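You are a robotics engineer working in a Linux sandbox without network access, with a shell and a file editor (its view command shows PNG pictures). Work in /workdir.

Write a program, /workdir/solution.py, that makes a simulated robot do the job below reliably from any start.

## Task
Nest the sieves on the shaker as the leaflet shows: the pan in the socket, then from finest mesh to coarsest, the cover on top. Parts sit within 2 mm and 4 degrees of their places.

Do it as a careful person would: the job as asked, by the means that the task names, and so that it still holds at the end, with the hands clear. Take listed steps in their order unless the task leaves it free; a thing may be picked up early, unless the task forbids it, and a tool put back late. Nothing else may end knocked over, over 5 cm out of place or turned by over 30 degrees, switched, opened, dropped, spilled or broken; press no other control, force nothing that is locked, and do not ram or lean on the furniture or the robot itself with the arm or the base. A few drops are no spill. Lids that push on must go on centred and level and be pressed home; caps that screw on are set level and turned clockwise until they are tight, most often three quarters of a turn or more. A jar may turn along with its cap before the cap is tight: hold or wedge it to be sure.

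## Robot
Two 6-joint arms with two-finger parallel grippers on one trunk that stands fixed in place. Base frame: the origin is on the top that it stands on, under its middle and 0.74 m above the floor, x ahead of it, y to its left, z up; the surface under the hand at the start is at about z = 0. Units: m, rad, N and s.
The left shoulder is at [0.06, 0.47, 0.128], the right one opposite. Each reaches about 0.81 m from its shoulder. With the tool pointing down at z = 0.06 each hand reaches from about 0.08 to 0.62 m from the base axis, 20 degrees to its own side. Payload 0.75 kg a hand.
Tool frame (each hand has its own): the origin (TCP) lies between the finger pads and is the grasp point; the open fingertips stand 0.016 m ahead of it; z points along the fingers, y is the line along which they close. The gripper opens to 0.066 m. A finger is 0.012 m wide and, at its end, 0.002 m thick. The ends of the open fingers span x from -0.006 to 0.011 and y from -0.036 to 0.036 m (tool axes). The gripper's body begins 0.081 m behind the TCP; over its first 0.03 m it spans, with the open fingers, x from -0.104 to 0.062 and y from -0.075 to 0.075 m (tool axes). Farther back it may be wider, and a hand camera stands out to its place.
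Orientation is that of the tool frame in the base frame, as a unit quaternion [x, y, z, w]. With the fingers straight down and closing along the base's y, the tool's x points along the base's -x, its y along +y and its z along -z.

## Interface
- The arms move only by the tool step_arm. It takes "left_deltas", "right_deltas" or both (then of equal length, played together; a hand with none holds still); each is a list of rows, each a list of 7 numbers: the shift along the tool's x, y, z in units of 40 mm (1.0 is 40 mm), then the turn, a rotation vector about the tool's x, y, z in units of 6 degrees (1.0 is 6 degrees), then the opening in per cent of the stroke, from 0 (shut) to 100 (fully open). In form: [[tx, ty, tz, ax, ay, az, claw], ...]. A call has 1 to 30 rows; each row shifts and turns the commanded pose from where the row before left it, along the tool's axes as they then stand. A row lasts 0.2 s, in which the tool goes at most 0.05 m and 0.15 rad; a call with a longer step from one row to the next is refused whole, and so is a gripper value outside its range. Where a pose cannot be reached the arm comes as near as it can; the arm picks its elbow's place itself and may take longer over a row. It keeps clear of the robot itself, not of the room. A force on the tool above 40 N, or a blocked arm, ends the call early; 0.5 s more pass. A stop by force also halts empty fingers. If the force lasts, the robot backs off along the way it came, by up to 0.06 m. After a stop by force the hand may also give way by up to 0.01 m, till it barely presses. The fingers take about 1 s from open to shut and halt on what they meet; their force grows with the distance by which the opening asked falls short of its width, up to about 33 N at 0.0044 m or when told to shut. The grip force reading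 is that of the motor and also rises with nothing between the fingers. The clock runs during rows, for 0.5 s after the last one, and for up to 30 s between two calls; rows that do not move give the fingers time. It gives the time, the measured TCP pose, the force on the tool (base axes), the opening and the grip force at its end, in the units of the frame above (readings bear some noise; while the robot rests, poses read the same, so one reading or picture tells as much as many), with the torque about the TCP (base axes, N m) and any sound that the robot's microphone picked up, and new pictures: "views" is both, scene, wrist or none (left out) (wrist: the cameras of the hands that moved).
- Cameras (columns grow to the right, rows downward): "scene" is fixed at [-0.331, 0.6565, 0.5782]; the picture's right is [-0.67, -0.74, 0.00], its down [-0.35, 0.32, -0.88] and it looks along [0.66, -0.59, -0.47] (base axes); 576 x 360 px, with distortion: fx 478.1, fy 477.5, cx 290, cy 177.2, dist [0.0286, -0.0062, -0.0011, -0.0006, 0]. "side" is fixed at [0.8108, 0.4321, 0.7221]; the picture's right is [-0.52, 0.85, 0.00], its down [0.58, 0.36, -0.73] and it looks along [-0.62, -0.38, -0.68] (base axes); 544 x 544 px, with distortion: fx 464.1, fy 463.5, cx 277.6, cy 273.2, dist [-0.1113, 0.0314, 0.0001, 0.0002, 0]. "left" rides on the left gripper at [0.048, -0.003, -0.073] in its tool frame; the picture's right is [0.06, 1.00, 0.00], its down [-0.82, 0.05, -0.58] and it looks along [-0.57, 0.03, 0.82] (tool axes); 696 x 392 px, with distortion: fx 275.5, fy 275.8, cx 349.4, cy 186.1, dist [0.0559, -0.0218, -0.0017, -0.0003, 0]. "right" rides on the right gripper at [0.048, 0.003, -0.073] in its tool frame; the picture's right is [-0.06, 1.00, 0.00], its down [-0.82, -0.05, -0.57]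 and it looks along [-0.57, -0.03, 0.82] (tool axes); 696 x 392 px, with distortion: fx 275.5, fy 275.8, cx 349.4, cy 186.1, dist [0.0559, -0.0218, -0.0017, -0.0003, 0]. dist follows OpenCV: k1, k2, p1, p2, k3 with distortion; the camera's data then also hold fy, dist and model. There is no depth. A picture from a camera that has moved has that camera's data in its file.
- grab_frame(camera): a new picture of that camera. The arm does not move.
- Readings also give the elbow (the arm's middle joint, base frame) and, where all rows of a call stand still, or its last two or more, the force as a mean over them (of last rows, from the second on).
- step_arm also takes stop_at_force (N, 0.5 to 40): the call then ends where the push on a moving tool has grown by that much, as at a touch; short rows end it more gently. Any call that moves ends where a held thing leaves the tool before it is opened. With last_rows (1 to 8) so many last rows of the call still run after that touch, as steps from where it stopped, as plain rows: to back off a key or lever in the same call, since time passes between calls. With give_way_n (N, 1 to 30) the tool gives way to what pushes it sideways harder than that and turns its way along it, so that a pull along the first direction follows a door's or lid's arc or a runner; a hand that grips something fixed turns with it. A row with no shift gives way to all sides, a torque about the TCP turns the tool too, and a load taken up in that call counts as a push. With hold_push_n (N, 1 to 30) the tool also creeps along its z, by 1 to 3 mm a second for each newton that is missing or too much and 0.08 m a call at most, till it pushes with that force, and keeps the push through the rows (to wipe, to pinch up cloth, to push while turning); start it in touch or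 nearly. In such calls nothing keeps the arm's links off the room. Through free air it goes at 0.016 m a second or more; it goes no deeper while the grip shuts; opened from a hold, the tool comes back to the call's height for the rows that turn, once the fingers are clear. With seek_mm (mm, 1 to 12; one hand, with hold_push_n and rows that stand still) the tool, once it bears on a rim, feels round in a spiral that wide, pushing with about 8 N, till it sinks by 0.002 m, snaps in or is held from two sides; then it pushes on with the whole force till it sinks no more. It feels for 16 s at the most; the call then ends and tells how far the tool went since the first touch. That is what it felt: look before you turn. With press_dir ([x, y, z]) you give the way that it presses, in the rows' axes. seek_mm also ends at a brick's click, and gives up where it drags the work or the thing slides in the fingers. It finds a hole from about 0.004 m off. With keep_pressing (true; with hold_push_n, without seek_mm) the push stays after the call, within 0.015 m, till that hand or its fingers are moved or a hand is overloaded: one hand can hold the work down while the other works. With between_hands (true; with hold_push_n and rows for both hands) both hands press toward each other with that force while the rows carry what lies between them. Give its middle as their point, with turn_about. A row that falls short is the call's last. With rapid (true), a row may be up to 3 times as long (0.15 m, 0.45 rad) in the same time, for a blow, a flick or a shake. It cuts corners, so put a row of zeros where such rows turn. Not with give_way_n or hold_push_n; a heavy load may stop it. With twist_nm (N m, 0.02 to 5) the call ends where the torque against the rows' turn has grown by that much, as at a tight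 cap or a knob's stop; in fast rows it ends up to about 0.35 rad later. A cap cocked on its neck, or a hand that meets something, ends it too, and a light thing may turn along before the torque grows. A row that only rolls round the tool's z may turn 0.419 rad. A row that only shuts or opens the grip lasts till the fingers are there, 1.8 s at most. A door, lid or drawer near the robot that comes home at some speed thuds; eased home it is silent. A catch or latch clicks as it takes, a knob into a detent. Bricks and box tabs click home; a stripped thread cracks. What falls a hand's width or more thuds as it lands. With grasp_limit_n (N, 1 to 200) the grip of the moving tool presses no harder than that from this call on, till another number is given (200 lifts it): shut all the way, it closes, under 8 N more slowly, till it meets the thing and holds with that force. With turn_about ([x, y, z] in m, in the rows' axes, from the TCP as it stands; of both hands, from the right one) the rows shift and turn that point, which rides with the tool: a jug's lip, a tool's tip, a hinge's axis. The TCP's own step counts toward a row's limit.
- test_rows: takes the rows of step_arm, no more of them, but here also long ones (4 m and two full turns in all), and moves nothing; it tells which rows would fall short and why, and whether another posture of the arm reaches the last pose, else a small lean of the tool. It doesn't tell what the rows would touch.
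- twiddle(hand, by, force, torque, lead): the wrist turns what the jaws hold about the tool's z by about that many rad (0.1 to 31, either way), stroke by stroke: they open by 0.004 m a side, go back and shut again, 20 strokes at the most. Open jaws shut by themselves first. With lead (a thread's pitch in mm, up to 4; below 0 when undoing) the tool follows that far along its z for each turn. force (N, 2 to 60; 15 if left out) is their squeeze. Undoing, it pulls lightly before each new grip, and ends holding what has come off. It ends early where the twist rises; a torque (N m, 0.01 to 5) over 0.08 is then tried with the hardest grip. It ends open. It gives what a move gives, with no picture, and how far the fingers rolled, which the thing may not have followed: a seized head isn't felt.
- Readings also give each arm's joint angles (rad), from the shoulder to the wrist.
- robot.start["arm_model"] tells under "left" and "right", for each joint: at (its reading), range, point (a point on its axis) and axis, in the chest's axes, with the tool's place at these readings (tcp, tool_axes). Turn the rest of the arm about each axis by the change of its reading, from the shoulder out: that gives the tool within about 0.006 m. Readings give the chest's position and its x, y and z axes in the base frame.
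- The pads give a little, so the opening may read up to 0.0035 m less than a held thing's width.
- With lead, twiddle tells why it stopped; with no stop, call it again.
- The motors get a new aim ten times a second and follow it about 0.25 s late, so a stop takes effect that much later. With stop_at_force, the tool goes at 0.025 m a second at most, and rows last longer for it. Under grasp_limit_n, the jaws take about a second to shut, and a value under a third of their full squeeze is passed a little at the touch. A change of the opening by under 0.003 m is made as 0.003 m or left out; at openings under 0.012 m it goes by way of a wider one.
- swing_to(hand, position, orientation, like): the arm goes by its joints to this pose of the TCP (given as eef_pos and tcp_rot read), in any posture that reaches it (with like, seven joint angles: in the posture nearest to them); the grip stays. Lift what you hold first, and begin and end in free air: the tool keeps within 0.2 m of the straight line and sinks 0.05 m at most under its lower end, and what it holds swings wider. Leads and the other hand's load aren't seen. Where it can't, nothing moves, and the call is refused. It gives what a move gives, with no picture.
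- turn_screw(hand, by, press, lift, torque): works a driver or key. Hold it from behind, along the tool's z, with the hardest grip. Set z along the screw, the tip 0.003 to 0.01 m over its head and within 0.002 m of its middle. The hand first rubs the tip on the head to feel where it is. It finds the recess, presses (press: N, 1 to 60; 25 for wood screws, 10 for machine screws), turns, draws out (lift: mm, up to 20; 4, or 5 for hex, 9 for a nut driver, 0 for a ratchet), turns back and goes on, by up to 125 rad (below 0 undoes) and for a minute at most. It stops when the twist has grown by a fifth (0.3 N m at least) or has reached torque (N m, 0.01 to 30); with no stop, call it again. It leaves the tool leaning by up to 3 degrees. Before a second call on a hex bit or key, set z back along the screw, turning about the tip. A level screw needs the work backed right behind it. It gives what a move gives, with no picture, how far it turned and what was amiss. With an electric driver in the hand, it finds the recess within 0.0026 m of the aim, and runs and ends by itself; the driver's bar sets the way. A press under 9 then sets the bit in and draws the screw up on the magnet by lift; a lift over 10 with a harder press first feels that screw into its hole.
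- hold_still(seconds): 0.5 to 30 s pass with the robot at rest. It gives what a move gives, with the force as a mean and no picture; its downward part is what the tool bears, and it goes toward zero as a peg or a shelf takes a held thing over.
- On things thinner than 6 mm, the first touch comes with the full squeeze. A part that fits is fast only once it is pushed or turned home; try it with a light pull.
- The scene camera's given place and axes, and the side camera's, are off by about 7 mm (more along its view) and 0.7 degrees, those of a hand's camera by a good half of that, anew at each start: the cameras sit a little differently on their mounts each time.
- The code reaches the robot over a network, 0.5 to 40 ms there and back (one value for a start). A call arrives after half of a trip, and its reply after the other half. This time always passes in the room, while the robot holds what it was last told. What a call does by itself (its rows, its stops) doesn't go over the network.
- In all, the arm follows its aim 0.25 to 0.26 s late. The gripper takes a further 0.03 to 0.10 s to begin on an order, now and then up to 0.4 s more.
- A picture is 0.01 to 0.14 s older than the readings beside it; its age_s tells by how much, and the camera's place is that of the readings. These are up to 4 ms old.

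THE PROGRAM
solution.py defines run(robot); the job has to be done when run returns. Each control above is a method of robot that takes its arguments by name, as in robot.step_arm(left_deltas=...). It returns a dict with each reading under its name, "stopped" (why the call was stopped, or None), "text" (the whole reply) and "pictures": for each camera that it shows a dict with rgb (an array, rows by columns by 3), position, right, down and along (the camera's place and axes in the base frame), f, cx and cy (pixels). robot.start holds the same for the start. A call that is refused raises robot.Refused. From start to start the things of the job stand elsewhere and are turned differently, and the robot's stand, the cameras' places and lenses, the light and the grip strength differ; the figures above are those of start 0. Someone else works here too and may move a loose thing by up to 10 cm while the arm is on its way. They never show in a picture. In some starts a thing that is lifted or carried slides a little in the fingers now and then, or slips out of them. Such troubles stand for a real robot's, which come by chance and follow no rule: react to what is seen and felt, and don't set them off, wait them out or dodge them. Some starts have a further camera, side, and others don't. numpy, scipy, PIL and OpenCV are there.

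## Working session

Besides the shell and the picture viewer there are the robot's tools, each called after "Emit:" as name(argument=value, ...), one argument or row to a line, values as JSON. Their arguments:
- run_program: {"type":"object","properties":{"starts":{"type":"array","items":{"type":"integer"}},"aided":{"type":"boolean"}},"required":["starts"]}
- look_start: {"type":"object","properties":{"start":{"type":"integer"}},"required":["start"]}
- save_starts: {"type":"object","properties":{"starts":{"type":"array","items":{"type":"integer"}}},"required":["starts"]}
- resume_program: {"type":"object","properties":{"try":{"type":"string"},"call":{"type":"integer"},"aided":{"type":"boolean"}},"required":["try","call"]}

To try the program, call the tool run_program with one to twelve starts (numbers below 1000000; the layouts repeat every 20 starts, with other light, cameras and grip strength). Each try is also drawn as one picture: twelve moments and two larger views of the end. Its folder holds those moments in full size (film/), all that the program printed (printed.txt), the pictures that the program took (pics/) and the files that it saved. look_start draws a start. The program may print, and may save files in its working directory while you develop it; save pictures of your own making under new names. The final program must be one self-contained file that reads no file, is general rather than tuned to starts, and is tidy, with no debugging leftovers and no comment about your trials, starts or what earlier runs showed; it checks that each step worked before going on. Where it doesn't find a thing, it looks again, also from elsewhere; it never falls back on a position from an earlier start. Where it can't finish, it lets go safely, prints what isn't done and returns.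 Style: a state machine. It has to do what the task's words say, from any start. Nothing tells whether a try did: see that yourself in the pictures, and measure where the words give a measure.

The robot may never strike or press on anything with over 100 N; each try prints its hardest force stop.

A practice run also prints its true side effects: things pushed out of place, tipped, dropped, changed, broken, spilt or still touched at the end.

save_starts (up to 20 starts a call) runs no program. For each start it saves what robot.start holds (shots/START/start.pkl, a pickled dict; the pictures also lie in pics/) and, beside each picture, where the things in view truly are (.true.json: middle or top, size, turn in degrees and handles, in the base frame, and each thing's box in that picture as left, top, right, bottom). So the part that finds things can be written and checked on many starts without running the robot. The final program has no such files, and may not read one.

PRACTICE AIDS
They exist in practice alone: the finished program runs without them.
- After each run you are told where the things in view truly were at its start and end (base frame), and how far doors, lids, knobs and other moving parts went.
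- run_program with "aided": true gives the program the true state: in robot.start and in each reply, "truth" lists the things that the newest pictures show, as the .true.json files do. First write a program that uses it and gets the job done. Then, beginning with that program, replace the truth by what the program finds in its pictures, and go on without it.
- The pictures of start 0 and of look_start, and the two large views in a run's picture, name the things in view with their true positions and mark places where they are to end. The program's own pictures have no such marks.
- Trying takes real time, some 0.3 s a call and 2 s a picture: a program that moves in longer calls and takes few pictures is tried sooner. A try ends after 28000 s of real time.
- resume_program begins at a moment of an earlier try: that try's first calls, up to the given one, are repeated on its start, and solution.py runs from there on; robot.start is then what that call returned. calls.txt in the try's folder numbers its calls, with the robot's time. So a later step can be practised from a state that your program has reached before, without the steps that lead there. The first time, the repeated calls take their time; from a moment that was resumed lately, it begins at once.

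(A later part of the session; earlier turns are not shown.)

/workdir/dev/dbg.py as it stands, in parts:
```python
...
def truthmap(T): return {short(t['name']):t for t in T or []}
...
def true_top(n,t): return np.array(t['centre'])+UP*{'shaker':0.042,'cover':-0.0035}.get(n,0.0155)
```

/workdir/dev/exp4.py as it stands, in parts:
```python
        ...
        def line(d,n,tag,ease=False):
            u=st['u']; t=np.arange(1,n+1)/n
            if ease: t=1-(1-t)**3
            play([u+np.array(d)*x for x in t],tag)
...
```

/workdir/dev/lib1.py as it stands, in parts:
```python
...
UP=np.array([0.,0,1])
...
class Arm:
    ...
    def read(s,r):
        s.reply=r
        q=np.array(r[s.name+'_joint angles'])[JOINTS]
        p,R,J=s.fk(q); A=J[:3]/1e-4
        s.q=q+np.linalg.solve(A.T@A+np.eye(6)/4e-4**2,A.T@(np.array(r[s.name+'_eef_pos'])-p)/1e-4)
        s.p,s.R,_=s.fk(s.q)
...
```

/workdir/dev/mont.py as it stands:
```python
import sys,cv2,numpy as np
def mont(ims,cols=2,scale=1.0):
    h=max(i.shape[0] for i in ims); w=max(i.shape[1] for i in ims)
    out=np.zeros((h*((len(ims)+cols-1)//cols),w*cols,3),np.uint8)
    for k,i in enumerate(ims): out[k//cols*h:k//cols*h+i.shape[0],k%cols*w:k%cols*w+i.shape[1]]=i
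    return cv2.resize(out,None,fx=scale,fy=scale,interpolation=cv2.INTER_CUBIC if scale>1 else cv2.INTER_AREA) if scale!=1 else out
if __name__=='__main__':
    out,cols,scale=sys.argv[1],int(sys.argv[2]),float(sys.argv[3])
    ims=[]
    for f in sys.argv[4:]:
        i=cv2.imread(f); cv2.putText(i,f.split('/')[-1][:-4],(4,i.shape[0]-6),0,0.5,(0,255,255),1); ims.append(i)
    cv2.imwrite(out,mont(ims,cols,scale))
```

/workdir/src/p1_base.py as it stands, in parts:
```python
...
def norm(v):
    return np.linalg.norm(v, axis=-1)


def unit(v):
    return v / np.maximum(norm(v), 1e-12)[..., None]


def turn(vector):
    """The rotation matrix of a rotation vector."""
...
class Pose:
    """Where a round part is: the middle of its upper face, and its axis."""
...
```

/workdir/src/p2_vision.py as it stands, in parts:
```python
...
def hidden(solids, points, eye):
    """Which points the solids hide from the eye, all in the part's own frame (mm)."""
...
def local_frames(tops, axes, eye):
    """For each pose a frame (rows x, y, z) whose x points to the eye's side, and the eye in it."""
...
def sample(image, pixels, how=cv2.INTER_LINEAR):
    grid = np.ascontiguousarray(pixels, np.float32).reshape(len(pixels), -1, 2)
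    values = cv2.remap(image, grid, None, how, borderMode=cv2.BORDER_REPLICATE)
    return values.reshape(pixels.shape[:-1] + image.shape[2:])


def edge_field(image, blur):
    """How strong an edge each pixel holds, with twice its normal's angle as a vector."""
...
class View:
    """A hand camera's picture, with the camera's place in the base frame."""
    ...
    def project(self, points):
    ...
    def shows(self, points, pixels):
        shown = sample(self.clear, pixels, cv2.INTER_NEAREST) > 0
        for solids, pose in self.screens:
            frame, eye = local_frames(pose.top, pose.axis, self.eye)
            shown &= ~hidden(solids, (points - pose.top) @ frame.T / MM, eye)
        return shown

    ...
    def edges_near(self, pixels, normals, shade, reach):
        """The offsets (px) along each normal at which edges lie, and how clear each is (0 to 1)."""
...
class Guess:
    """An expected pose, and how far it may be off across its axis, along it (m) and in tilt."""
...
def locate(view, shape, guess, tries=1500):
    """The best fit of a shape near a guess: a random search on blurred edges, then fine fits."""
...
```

View /workdir/tmp/a.png

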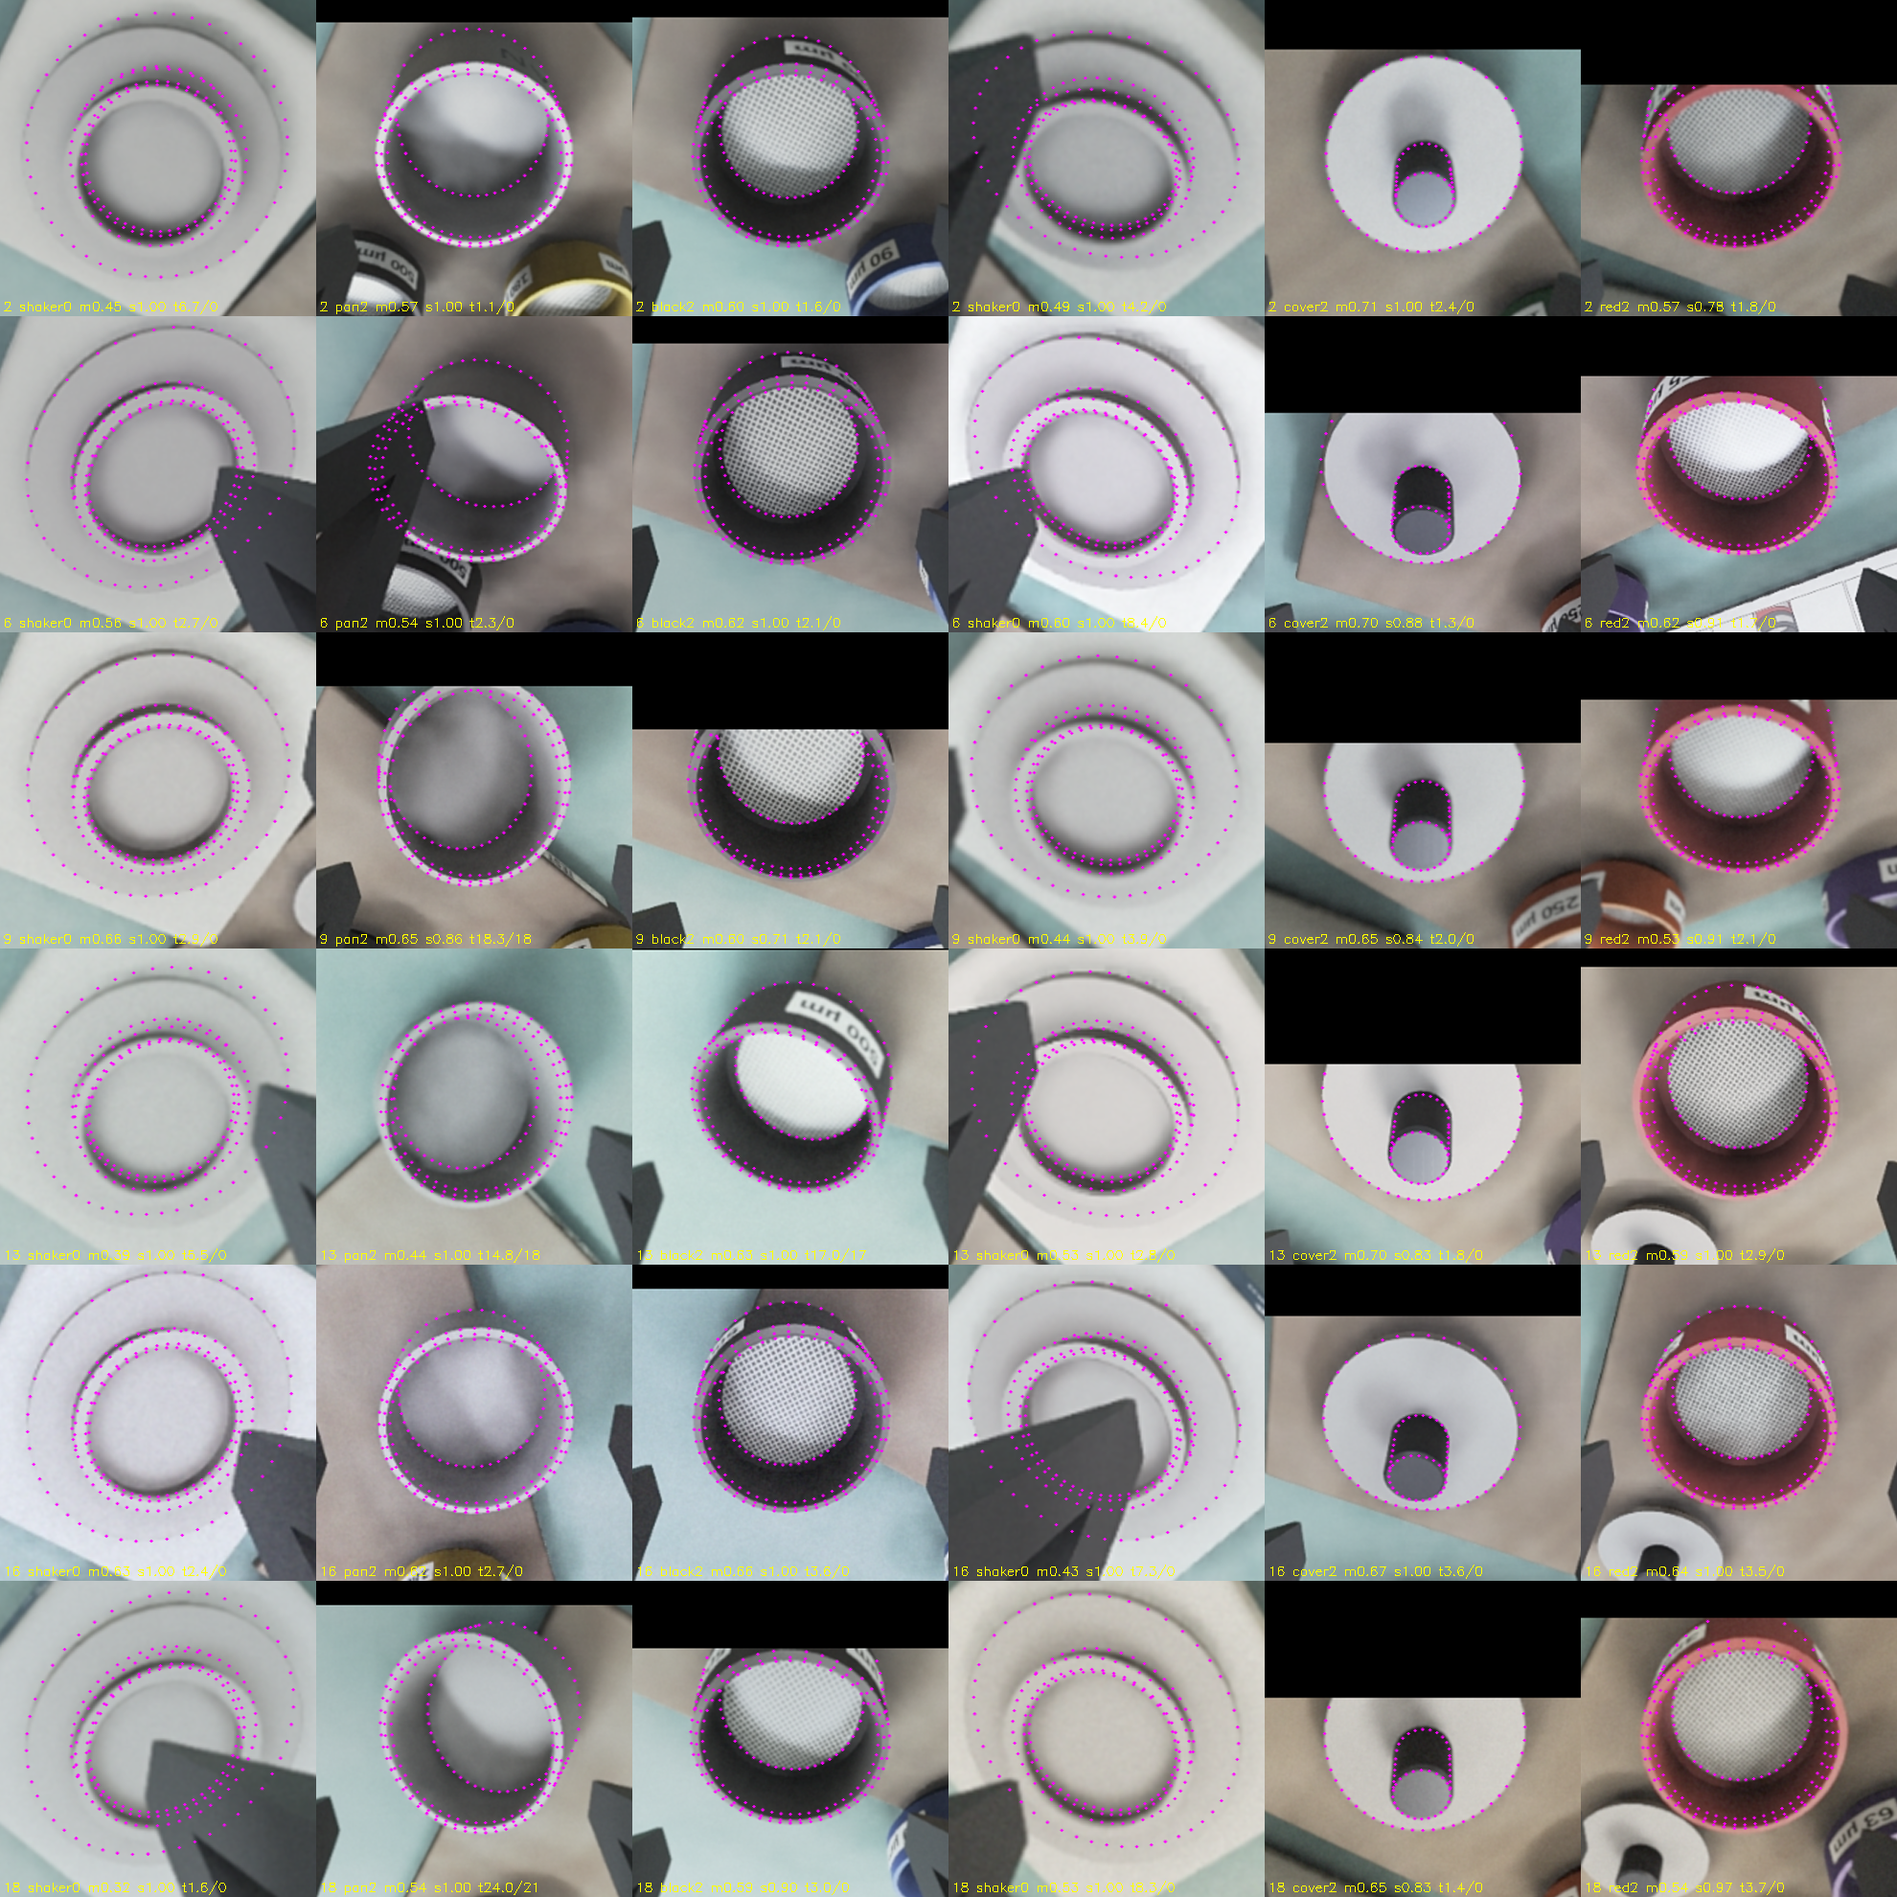

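```bash
cd /workdir; cat > dev/geo.py <<'E'
exec(open('/workdir/dev/dbg.py').read())
def vote(items,shape,rs,hs):
    S=np.zeros((len(hs),len(rs))); W=S.copy()
    for v,pose in items:
        fr,eye=local_frames(pose.top,pose.axis,v.eye)
        g=[cv2.Sobel(v.image,cv2.CV_32F,*o)/8 for o in((1,0),(0,1))]; lev=cv2.GaussianBlur(v.image.mean(2),(0,0),3)+40
        a=np.linspace(0,2*np.pi,60,endpoint=False); ring=np.stack([np.cos(a),np.sin(a),0*a],-1)
        for i,h in enumerate(hs):
            L=rs[:,None,None]*ring+h*UP; P=pose.top+MM*L@fr; px=v.project(P); st=v.project(P+1e-4*np.cross(UP,ring)@fr)-px; n=unit(st[...,::-1]*[-1,1])
            def mag(px): return norm(sample(g[0],px,cv2.INTER_CUBIC)*n[...,:1]+sample(g[1],px,cv2.INTER_CUBIC)*n[...,1:])/1.73
            m=mag(px); pk=(m>mag(px+0.7*n))&(m>mag(px-0.7*n))
            ok=v.shows(P,px)&~hidden([(a+0.7,b-0.7,c+.7,d-.7) for a,b,c,d in shape.solids],L,eye)
            S[i]+=(ok*pk*m**2/(m**2+(0.03*sample(lev,px))**2)).sum(1); W[i]+=ok.sum(1)
    return S/(W+0.05*W.max())
def showvote(V,rs,hs,name):
    from scipy.ndimage import maximum_filter,gaussian_filter
    V=gaussian_filter(V,0.7); pk=np.argwhere((V==maximum_filter(V,7))&(V>0.2))
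    print(name,sorted([(round(float(rs[j]),1),round(float(hs[i]),1),round(float(V[i,j]),2)) for i,j in pk],key=lambda x:-x[2])[:12])
    return cv2.resize(cv2.applyColorMap((V[::-1].clip(0,1)*255).astype(np.uint8),cv2.COLORMAP_TURBO),None,fx=3,fy=3,interpolation=0)
def gather(tags,shape,thr,dirs):
    items=[]
    for d in dirs:
        for l in pickle.load(open(d+'/log.pkl','rb'))[1:]:
            n=l['tag'][:-1]
            if l['tag'] not in tags: continue
            t=truthmap(l['truth']).get(n)
            if not t: continue
            v=View(l['pictures'][l['hand']])
            f=locate(v,shape,Guess(Pose(true_top(n,t),UP),0.010,0.007,(3 if t['tilt']==0 else 13)*DEG))
            if f.match>thr and f.shown>0.5: items.append((v,f.pose))
    print(len(items)); return items
if __name__=='__main__':
    D=glob.glob('runs/007_*'); out=[]
    for tags,shape,thr,rs,hs in [(('black2','red2','blue2'),SIEVE,0.58,np.arange(18,33,.2),np.arange(-34,3,.2)),(('pan2',),PAN,0.5,np.arange(18,33,.2),np.arange(-34,3,.2)),(('cover2',),COVER,0.6,np.arange(4,33,.2),np.arange(-12,22,.2)),(('shaker0','shaker1','shaker2'),SOCKET,0.5,np.arange(24,62,.2),np.arange(-30,4,.2))]:
        out.append(showvote(vote(gather(tags,shape,thr,D),shape,rs,hs),rs,hs,tags[0]))
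    cv2.imwrite('tmp/a.png',np.hstack([np.pad(o,((0,600-o.shape[0]),(0,10),(0,0))) for o in out]))
E
python3 dev/geo.py
```

```text
10
black2 [(27.0, 0.4, 0.41), (29.2, 0.2, 0.37), (29.0, -23.6, 0.33), (22.4, -21.2, 0.33), (19.8, -21.4, 0.26), (20.8, -19.2, 0.26), (29.4, -17.4, 0.26), (22.2, -27.2, 0.25), (18.0, -21.8, 0.25), (20.6, -21.6, 0.25), (19.2, -17.2, 0.25), (20.8, -31.8, 0.24)]
5
pan2 [(29.0, 0.2, 0.55), (26.8, 0.2, 0.48), (27.2, -31.4, 0.38), (26.2, -29.4, 0.35), (28.8, -31.6, 0.26), (28.4, -33.2, 0.23)]
6
cover2 [(29.0, -0.0, 0.5), (8.0, 17.0, 0.3), (9.0, 0.6, 0.28), (9.0, 16.0, 0.26)]
7
shaker0 [(36.2, -10.6, 0.44), (36.6, -9.2, 0.43), (35.4, -2.0, 0.42), (36.2, 0.6, 0.42), (29.8, -10.0, 0.34), (29.2, -8.6, 0.34), (31.2, -0.0, 0.32), (54.8, -10.0, 0.31), (30.6, -2.0, 0.31), (29.4, -0.4, 0.28), (54.2, -13.0, 0.24), (33.8, -17.4, 0.22)]
```

View /workdir/tmp/a.png

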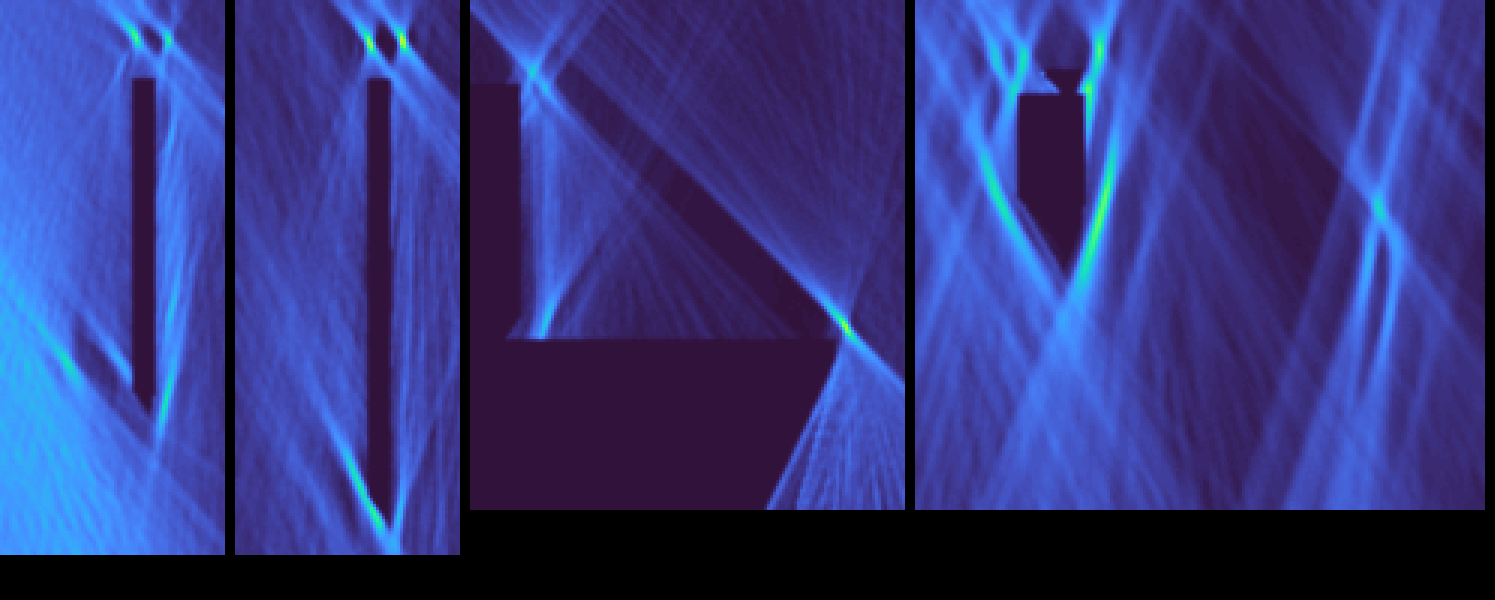

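```bash
cd /workdir; python3 - <<'E'
import cv2,numpy as np
a=cv2.imread('runs/003_start0/pics/014_right.png')[55:245,235:460]
b=cv2.imread('runs/003_start0/pics/022_left.png')[20:170,250:420]
g=lambda i:(255*(i/255.)**0.6).astype(np.uint8)
a=cv2.resize(g(a),None,fx=4.5,fy=4.5,interpolation=cv2.INTER_CUBIC); b=cv2.resize(g(b),None,fx=5.7,fy=5.7,interpolation=cv2.INTER_CUBIC)
cv2.imwrite('tmp/a.png',np.hstack([a[:850],b[:850]]))
E
```

```text
(no output)
```

View /workdir/tmp/a.png

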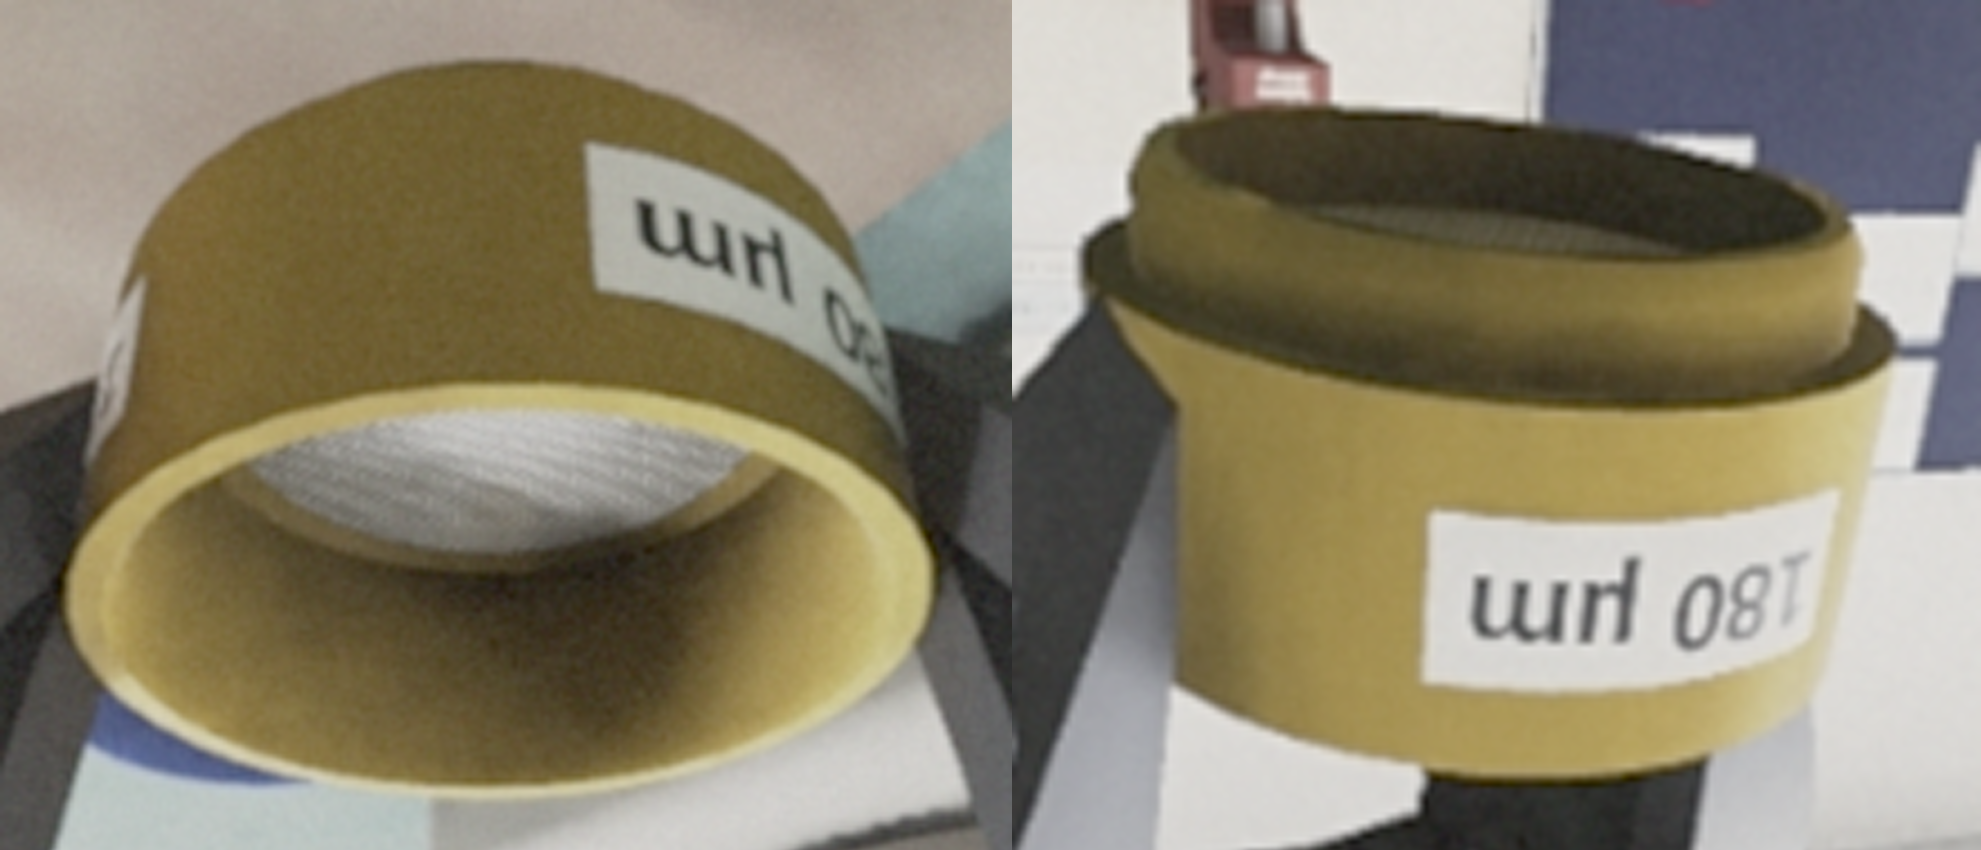

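```bash
cd /workdir; cat > dev/fing.py <<'E'
exec(open('/workdir/dev/dbg.py').read())
# rectify each start picture onto the plane y=+-33 of the tool frame
outs=[]
xs=np.arange(-30,50,0.2); zs=np.arange(25,-70,-0.2)
for s in (0,1,2,3,4,5):
  st=pickle.load(open(f'shots/{s}/start.pkl','rb'))
  for h in ('left',):
    v=View(st['pictures'][h]); p=np.array(st[h+'_eef_pos']); R=Rotation.from_quat(st[h+'_tcp_rot']).as_matrix()
    print(s,h,R.T@(v.eye-p)*1000, R.T@v.axes[2], v.focal)
    for sg in (-1,1):
        L=np.stack(np.broadcast_arrays(xs[None],sg*33.,zs[:,None]),-1)*MM
        im=(255*(sample(v.image,v.project(p+L@R.T),cv2.INTER_CUBIC).clip(0,255)/255)**0.5).astype(np.uint8)[...,::-1].copy()
        for x in range(-30,50,10): cv2.line(im,(int((x+30)/0.2),0),(int((x+30)/0.2),999),(0,0,255) if x==0 else (0,200,200),1)
        for z in range(20,-70,-10): cv2.line(im,(0,int((25-z)/0.2)),(999,int((25-z)/0.2)),(0,0,255) if z==0 else (0,200,200),1)
        outs.append(im)
cv2.imwrite('tmp/a.png',mont(outs[:8],4))
E
python3 dev/fing.py
```

```text
0 left [ 48.74  -1.96 -73.32] [-0.58  0.03  0.82] [275.5 275.8]
1 left [ 48.69  -1.81 -73.23] [-0.57  0.03  0.82] [275.5 275.8]
2 left [ 48.89  -1.87 -73.23] [-0.58  0.03  0.82] [275.5 275.8]
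3 left [ 48.69  -2.11 -73.13] [-0.57  0.03  0.82] [275.5 275.8]
4 left [ 48.79  -1.97 -73.14] [-0.57  0.03  0.82] [275.5 275.8]
5 left [ 48.89  -1.87 -73.13] [-0.57  0.03  0.82] [275.5 275.8]
```

View /workdir/tmp/a.png

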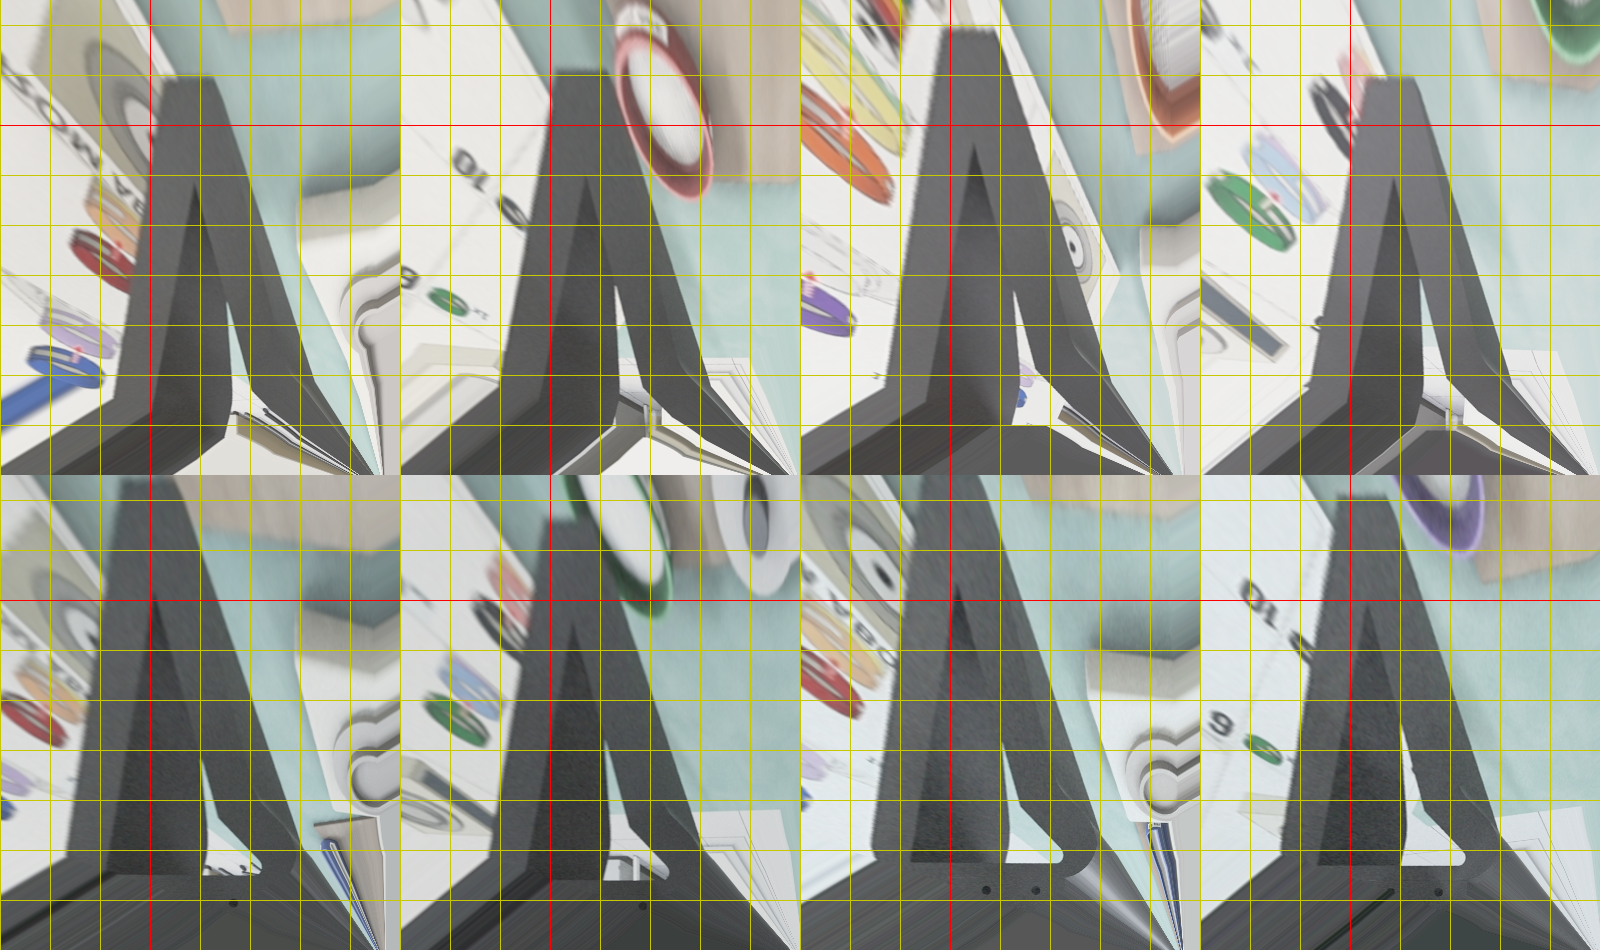

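```bash
cd /workdir; cat > dev/fing2.py <<'E'
exec(open('/workdir/dev/dbg.py').read())
from scipy.optimize import least_squares
def lines(g):
    # g: far x tip, far x at -40, near x tip(inner), sil x tip, sil x at -30, sil y at -30
    return np.array([[[g[0],33,15],[g[1],33,-40]],[[g[0]+1,33,16],[g[2]-1,33,16]],[[g[3],35,13],[g[4],g[5],-30]]],float)
def pts(g):
    P=[];T=[]
    for (a,b),n in zip(lines(g),(16,5,16)):
        for sg in(-1,1):
            t=np.linspace(0,1,n)[:,None]; P.append((a+(b-a)*t)*[1,sg,1]); T.append(np.tile(unit(b-a)*[1,sg,1],(n,1)))
    return np.vstack(P)*MM,np.vstack(T)
g=np.array([-2,-10,8.5,9.5,25,36.])
D=[]
for s in range(20):
  st=pickle.load(open(f'shots/{s}/start.pkl','rb'))
  for h in ('left','right'):
    v=View(st['pictures'][h]); p=np.array(st[h+'_eef_pos']); R=Rotation.from_quat(st[h+'_tcp_rot']).as_matrix()
    v.eye=R.T@(v.eye-p); v.axes=v.axes@R
    P,T=pts(g); G=np.stack(np.meshgrid(*[np.arange(-10,10.1,1.)]*3),-1).reshape(-1,3)*MM
    px=v.project(P-G[:,None]); n=unit((v.project(P+T*1e-4)-v.project(P))[:,::-1]*[-1,1]); F=sample(edge_field(v.image,2.),px)
    sc=(F[...,0]*(n[:,0]**2-n[:,1]**2)+F[...,1]*2*n[:,0]*n[:,1]).mean(1)
    D.append([v,np.r_[G[sc.argmax()]/MM,0,0,0],s,h])
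def proj(v,P,d): return v.project((P-d[:3]*MM-v.eye)@turn(d[3:]*DEG)+v.eye)
for it,wd in enumerate((3,2,1.5,1,1,.7)):
    obs=[]
    for v,d,s,h in D:
        P,T=pts(g); px=proj(v,P,d); n=unit((proj(v,P+T*1e-4,d)-px)[:,::-1]*[-1,1])
        wh,cl=v.edges_near(px,n,np.zeros(len(n)),np.ceil(2.5*wd)); w=cl**2*np.exp(-.5*(wh/wd)**2); k=w.argmax(1); i=np.arange(len(k))
        obs.append((px+wh[i,k][:,None]*n,n,w[i,k]))
    def res(x):
        P,T=pts(x[:6]); ds=x[6:].reshape(-1,6)
        return np.concatenate([((proj(D[i][0],P,ds[i])-o[0])*o[1]).sum(1)*o[2] for i,o in enumerate(obs)]+[(ds/[2.5,2.5,2.5,.3,.3,.3]).ravel(),ds.mean(0)*30])
    r=least_squares(res,np.r_[g,np.concatenate([d[1] for d in D])],max_nfev=4); g=r.x[:6]
    for d,x in zip(D,r.x[6:].reshape(-1,6)): d[1]=x
    print(g,np.sqrt(np.mean(r.fun**2)),np.mean([o[2].mean() for o in obs]))
ds=np.array([d[1] for d in D]); print(ds.std(0),abs(ds).max(0)); print(np.array([o[2].mean() for o in obs])); print(ds[::2].mean(0),ds[1::2].mean(0),D[0][0].eye*1000,D[1][0].eye*1000)
ims=[]
for v,d,s,h in D[:12]:
    im=(255*(v.image[...,::-1]/255)**.6).astype(np.uint8).copy()
    for q in proj(v,pts(g)[0],d): cv2.circle(im,(int(q[0]*8),int(q[1]*8)),8,(255,0,255),-1,cv2.LINE_AA,3)
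    ims.append(im[80:330])
cv2.imwrite('tmp/a.png',mont(ims,3))
E
python3 dev/fing2.py
```

```text
[ -1.41 -10.39  59.45   9.94  23.23  39.83] 0.5937145342060924 0.8053578520835583
[ -1.42 -10.46  60.95  10.15  21.89  43.79] 0.4262754005347929 0.8322507868004744
[ -1.39 -10.48  59.33  10.2   21.    46.48] 0.39242777701418874 0.8530615287211918
[ -1.37 -10.49  60.14  10.23  20.65  47.62] 0.36979291601901243 0.8462581783095032
[ -1.36 -10.49  54.8   10.23  20.54  47.97] 0.36660415818616293 0.8457284958329717
[ -1.34 -10.49  59.95  10.25  20.36  48.59] 0.343708277141307 0.814918000050414
[2.67 1.68 4.23 0.3  0.22 0.23] [7.54 4.01 8.36 0.77 0.68 0.56]
[0.83 0.82 0.87 0.79 0.79 0.79 0.82 0.74 0.82 0.66 0.85 0.76 0.83 0.83 0.85 0.84 0.85 0.81 0.84 0.82 0.81 0.77 0.86 0.82 0.85 0.84 0.85 0.79 0.83 0.73 0.81 0.75 0.84 0.85 0.81 0.84 0.83 0.8  0.85
 0.85]
[ 0.55 -0.27  0.22  0.2   0.01  0.01] [-0.55  0.15 -0.24 -0.21 -0.02  0.  ] [ 48.74  -1.96 -73.32] [ 48.98   3.63 -72.06]
```

View /workdir/tmp/a.png

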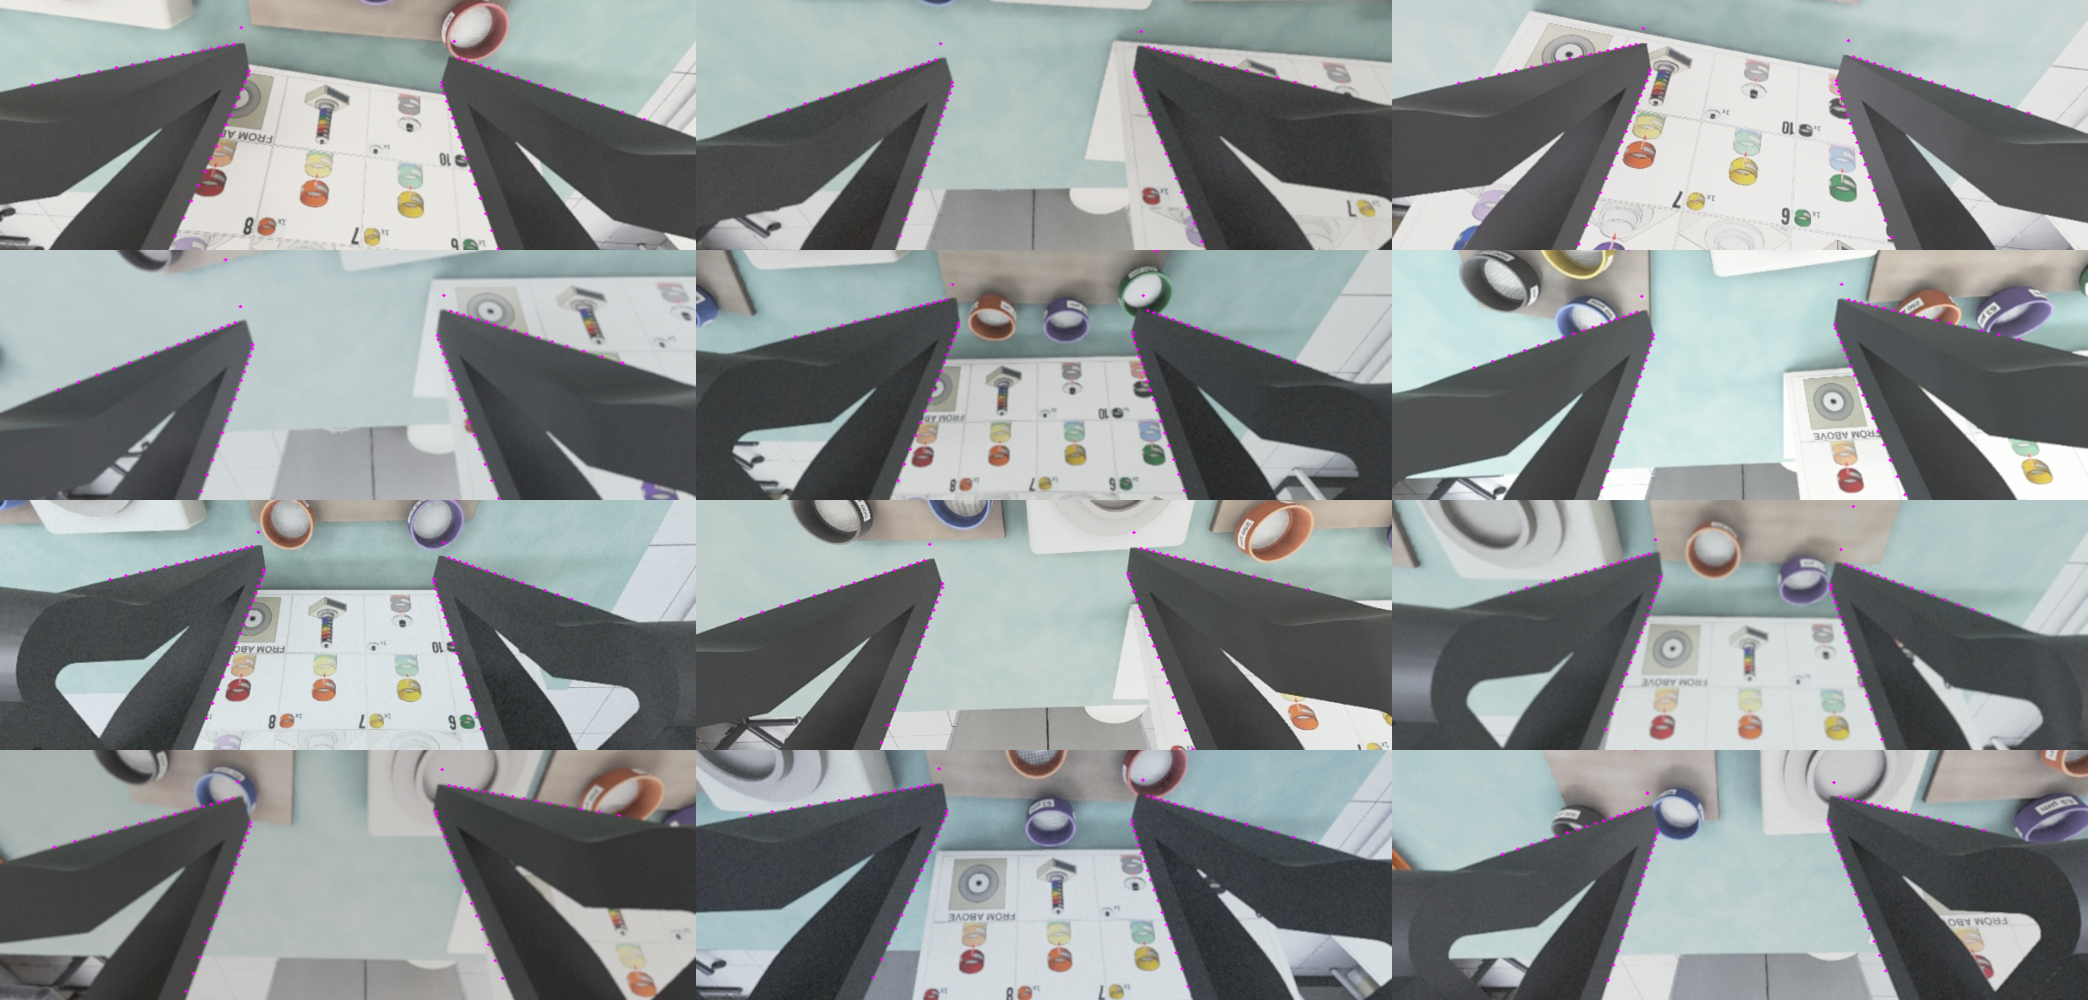

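```bash
cd /workdir; sed -i 's/\[g\[2\]-1,33,16\]/[7.5,33,16]/' dev/fing2.py; python3 dev/fing2.py
```

```text
[ -1.51 -10.43  68.18   9.86  23.27  39.53] 0.5671644937911577 0.8053578520835583
[ -1.51 -10.48 158.48   9.92  21.83  43.47] 0.4976505095132757 0.9119293075436978
[  -1.49  -10.49 1347.27    9.98   20.99   46.03] 0.4706690368849217 0.9267200839558407
[   -1.43   -10.49 -5396.33    10.07    20.68    47.22] 0.4201353685837403 0.9014880068211628
[    -1.4     -10.49 -21586.42     10.11     20.47     47.94] 0.4046766794480065 0.895977635231356
[ -1.34 -10.48   0.09  10.18  20.24  48.86] 0.35851310876737086 0.846189774490463
[2.68 1.7  4.16 0.28 0.21 0.23] [7.55 4.07 8.29 0.84 0.68 0.57]
[0.91 0.85 0.92 0.83 0.8  0.83 0.82 0.8  0.8  0.64 0.87 0.75 0.92 0.88 0.87 0.89 0.84 0.88 0.87 0.88 0.79 0.78 0.87 0.85 0.88 0.87 0.9  0.79 0.92 0.83 0.81 0.76 0.89 0.92 0.81 0.85 0.89 0.81 0.88
 0.89]
[ 0.55 -0.28  0.16  0.2  -0.02  0.01] [-0.55  0.17 -0.28 -0.18 -0.04  0.  ] [ 48.74  -1.96 -73.32] [ 48.98   3.63 -72.06]
```

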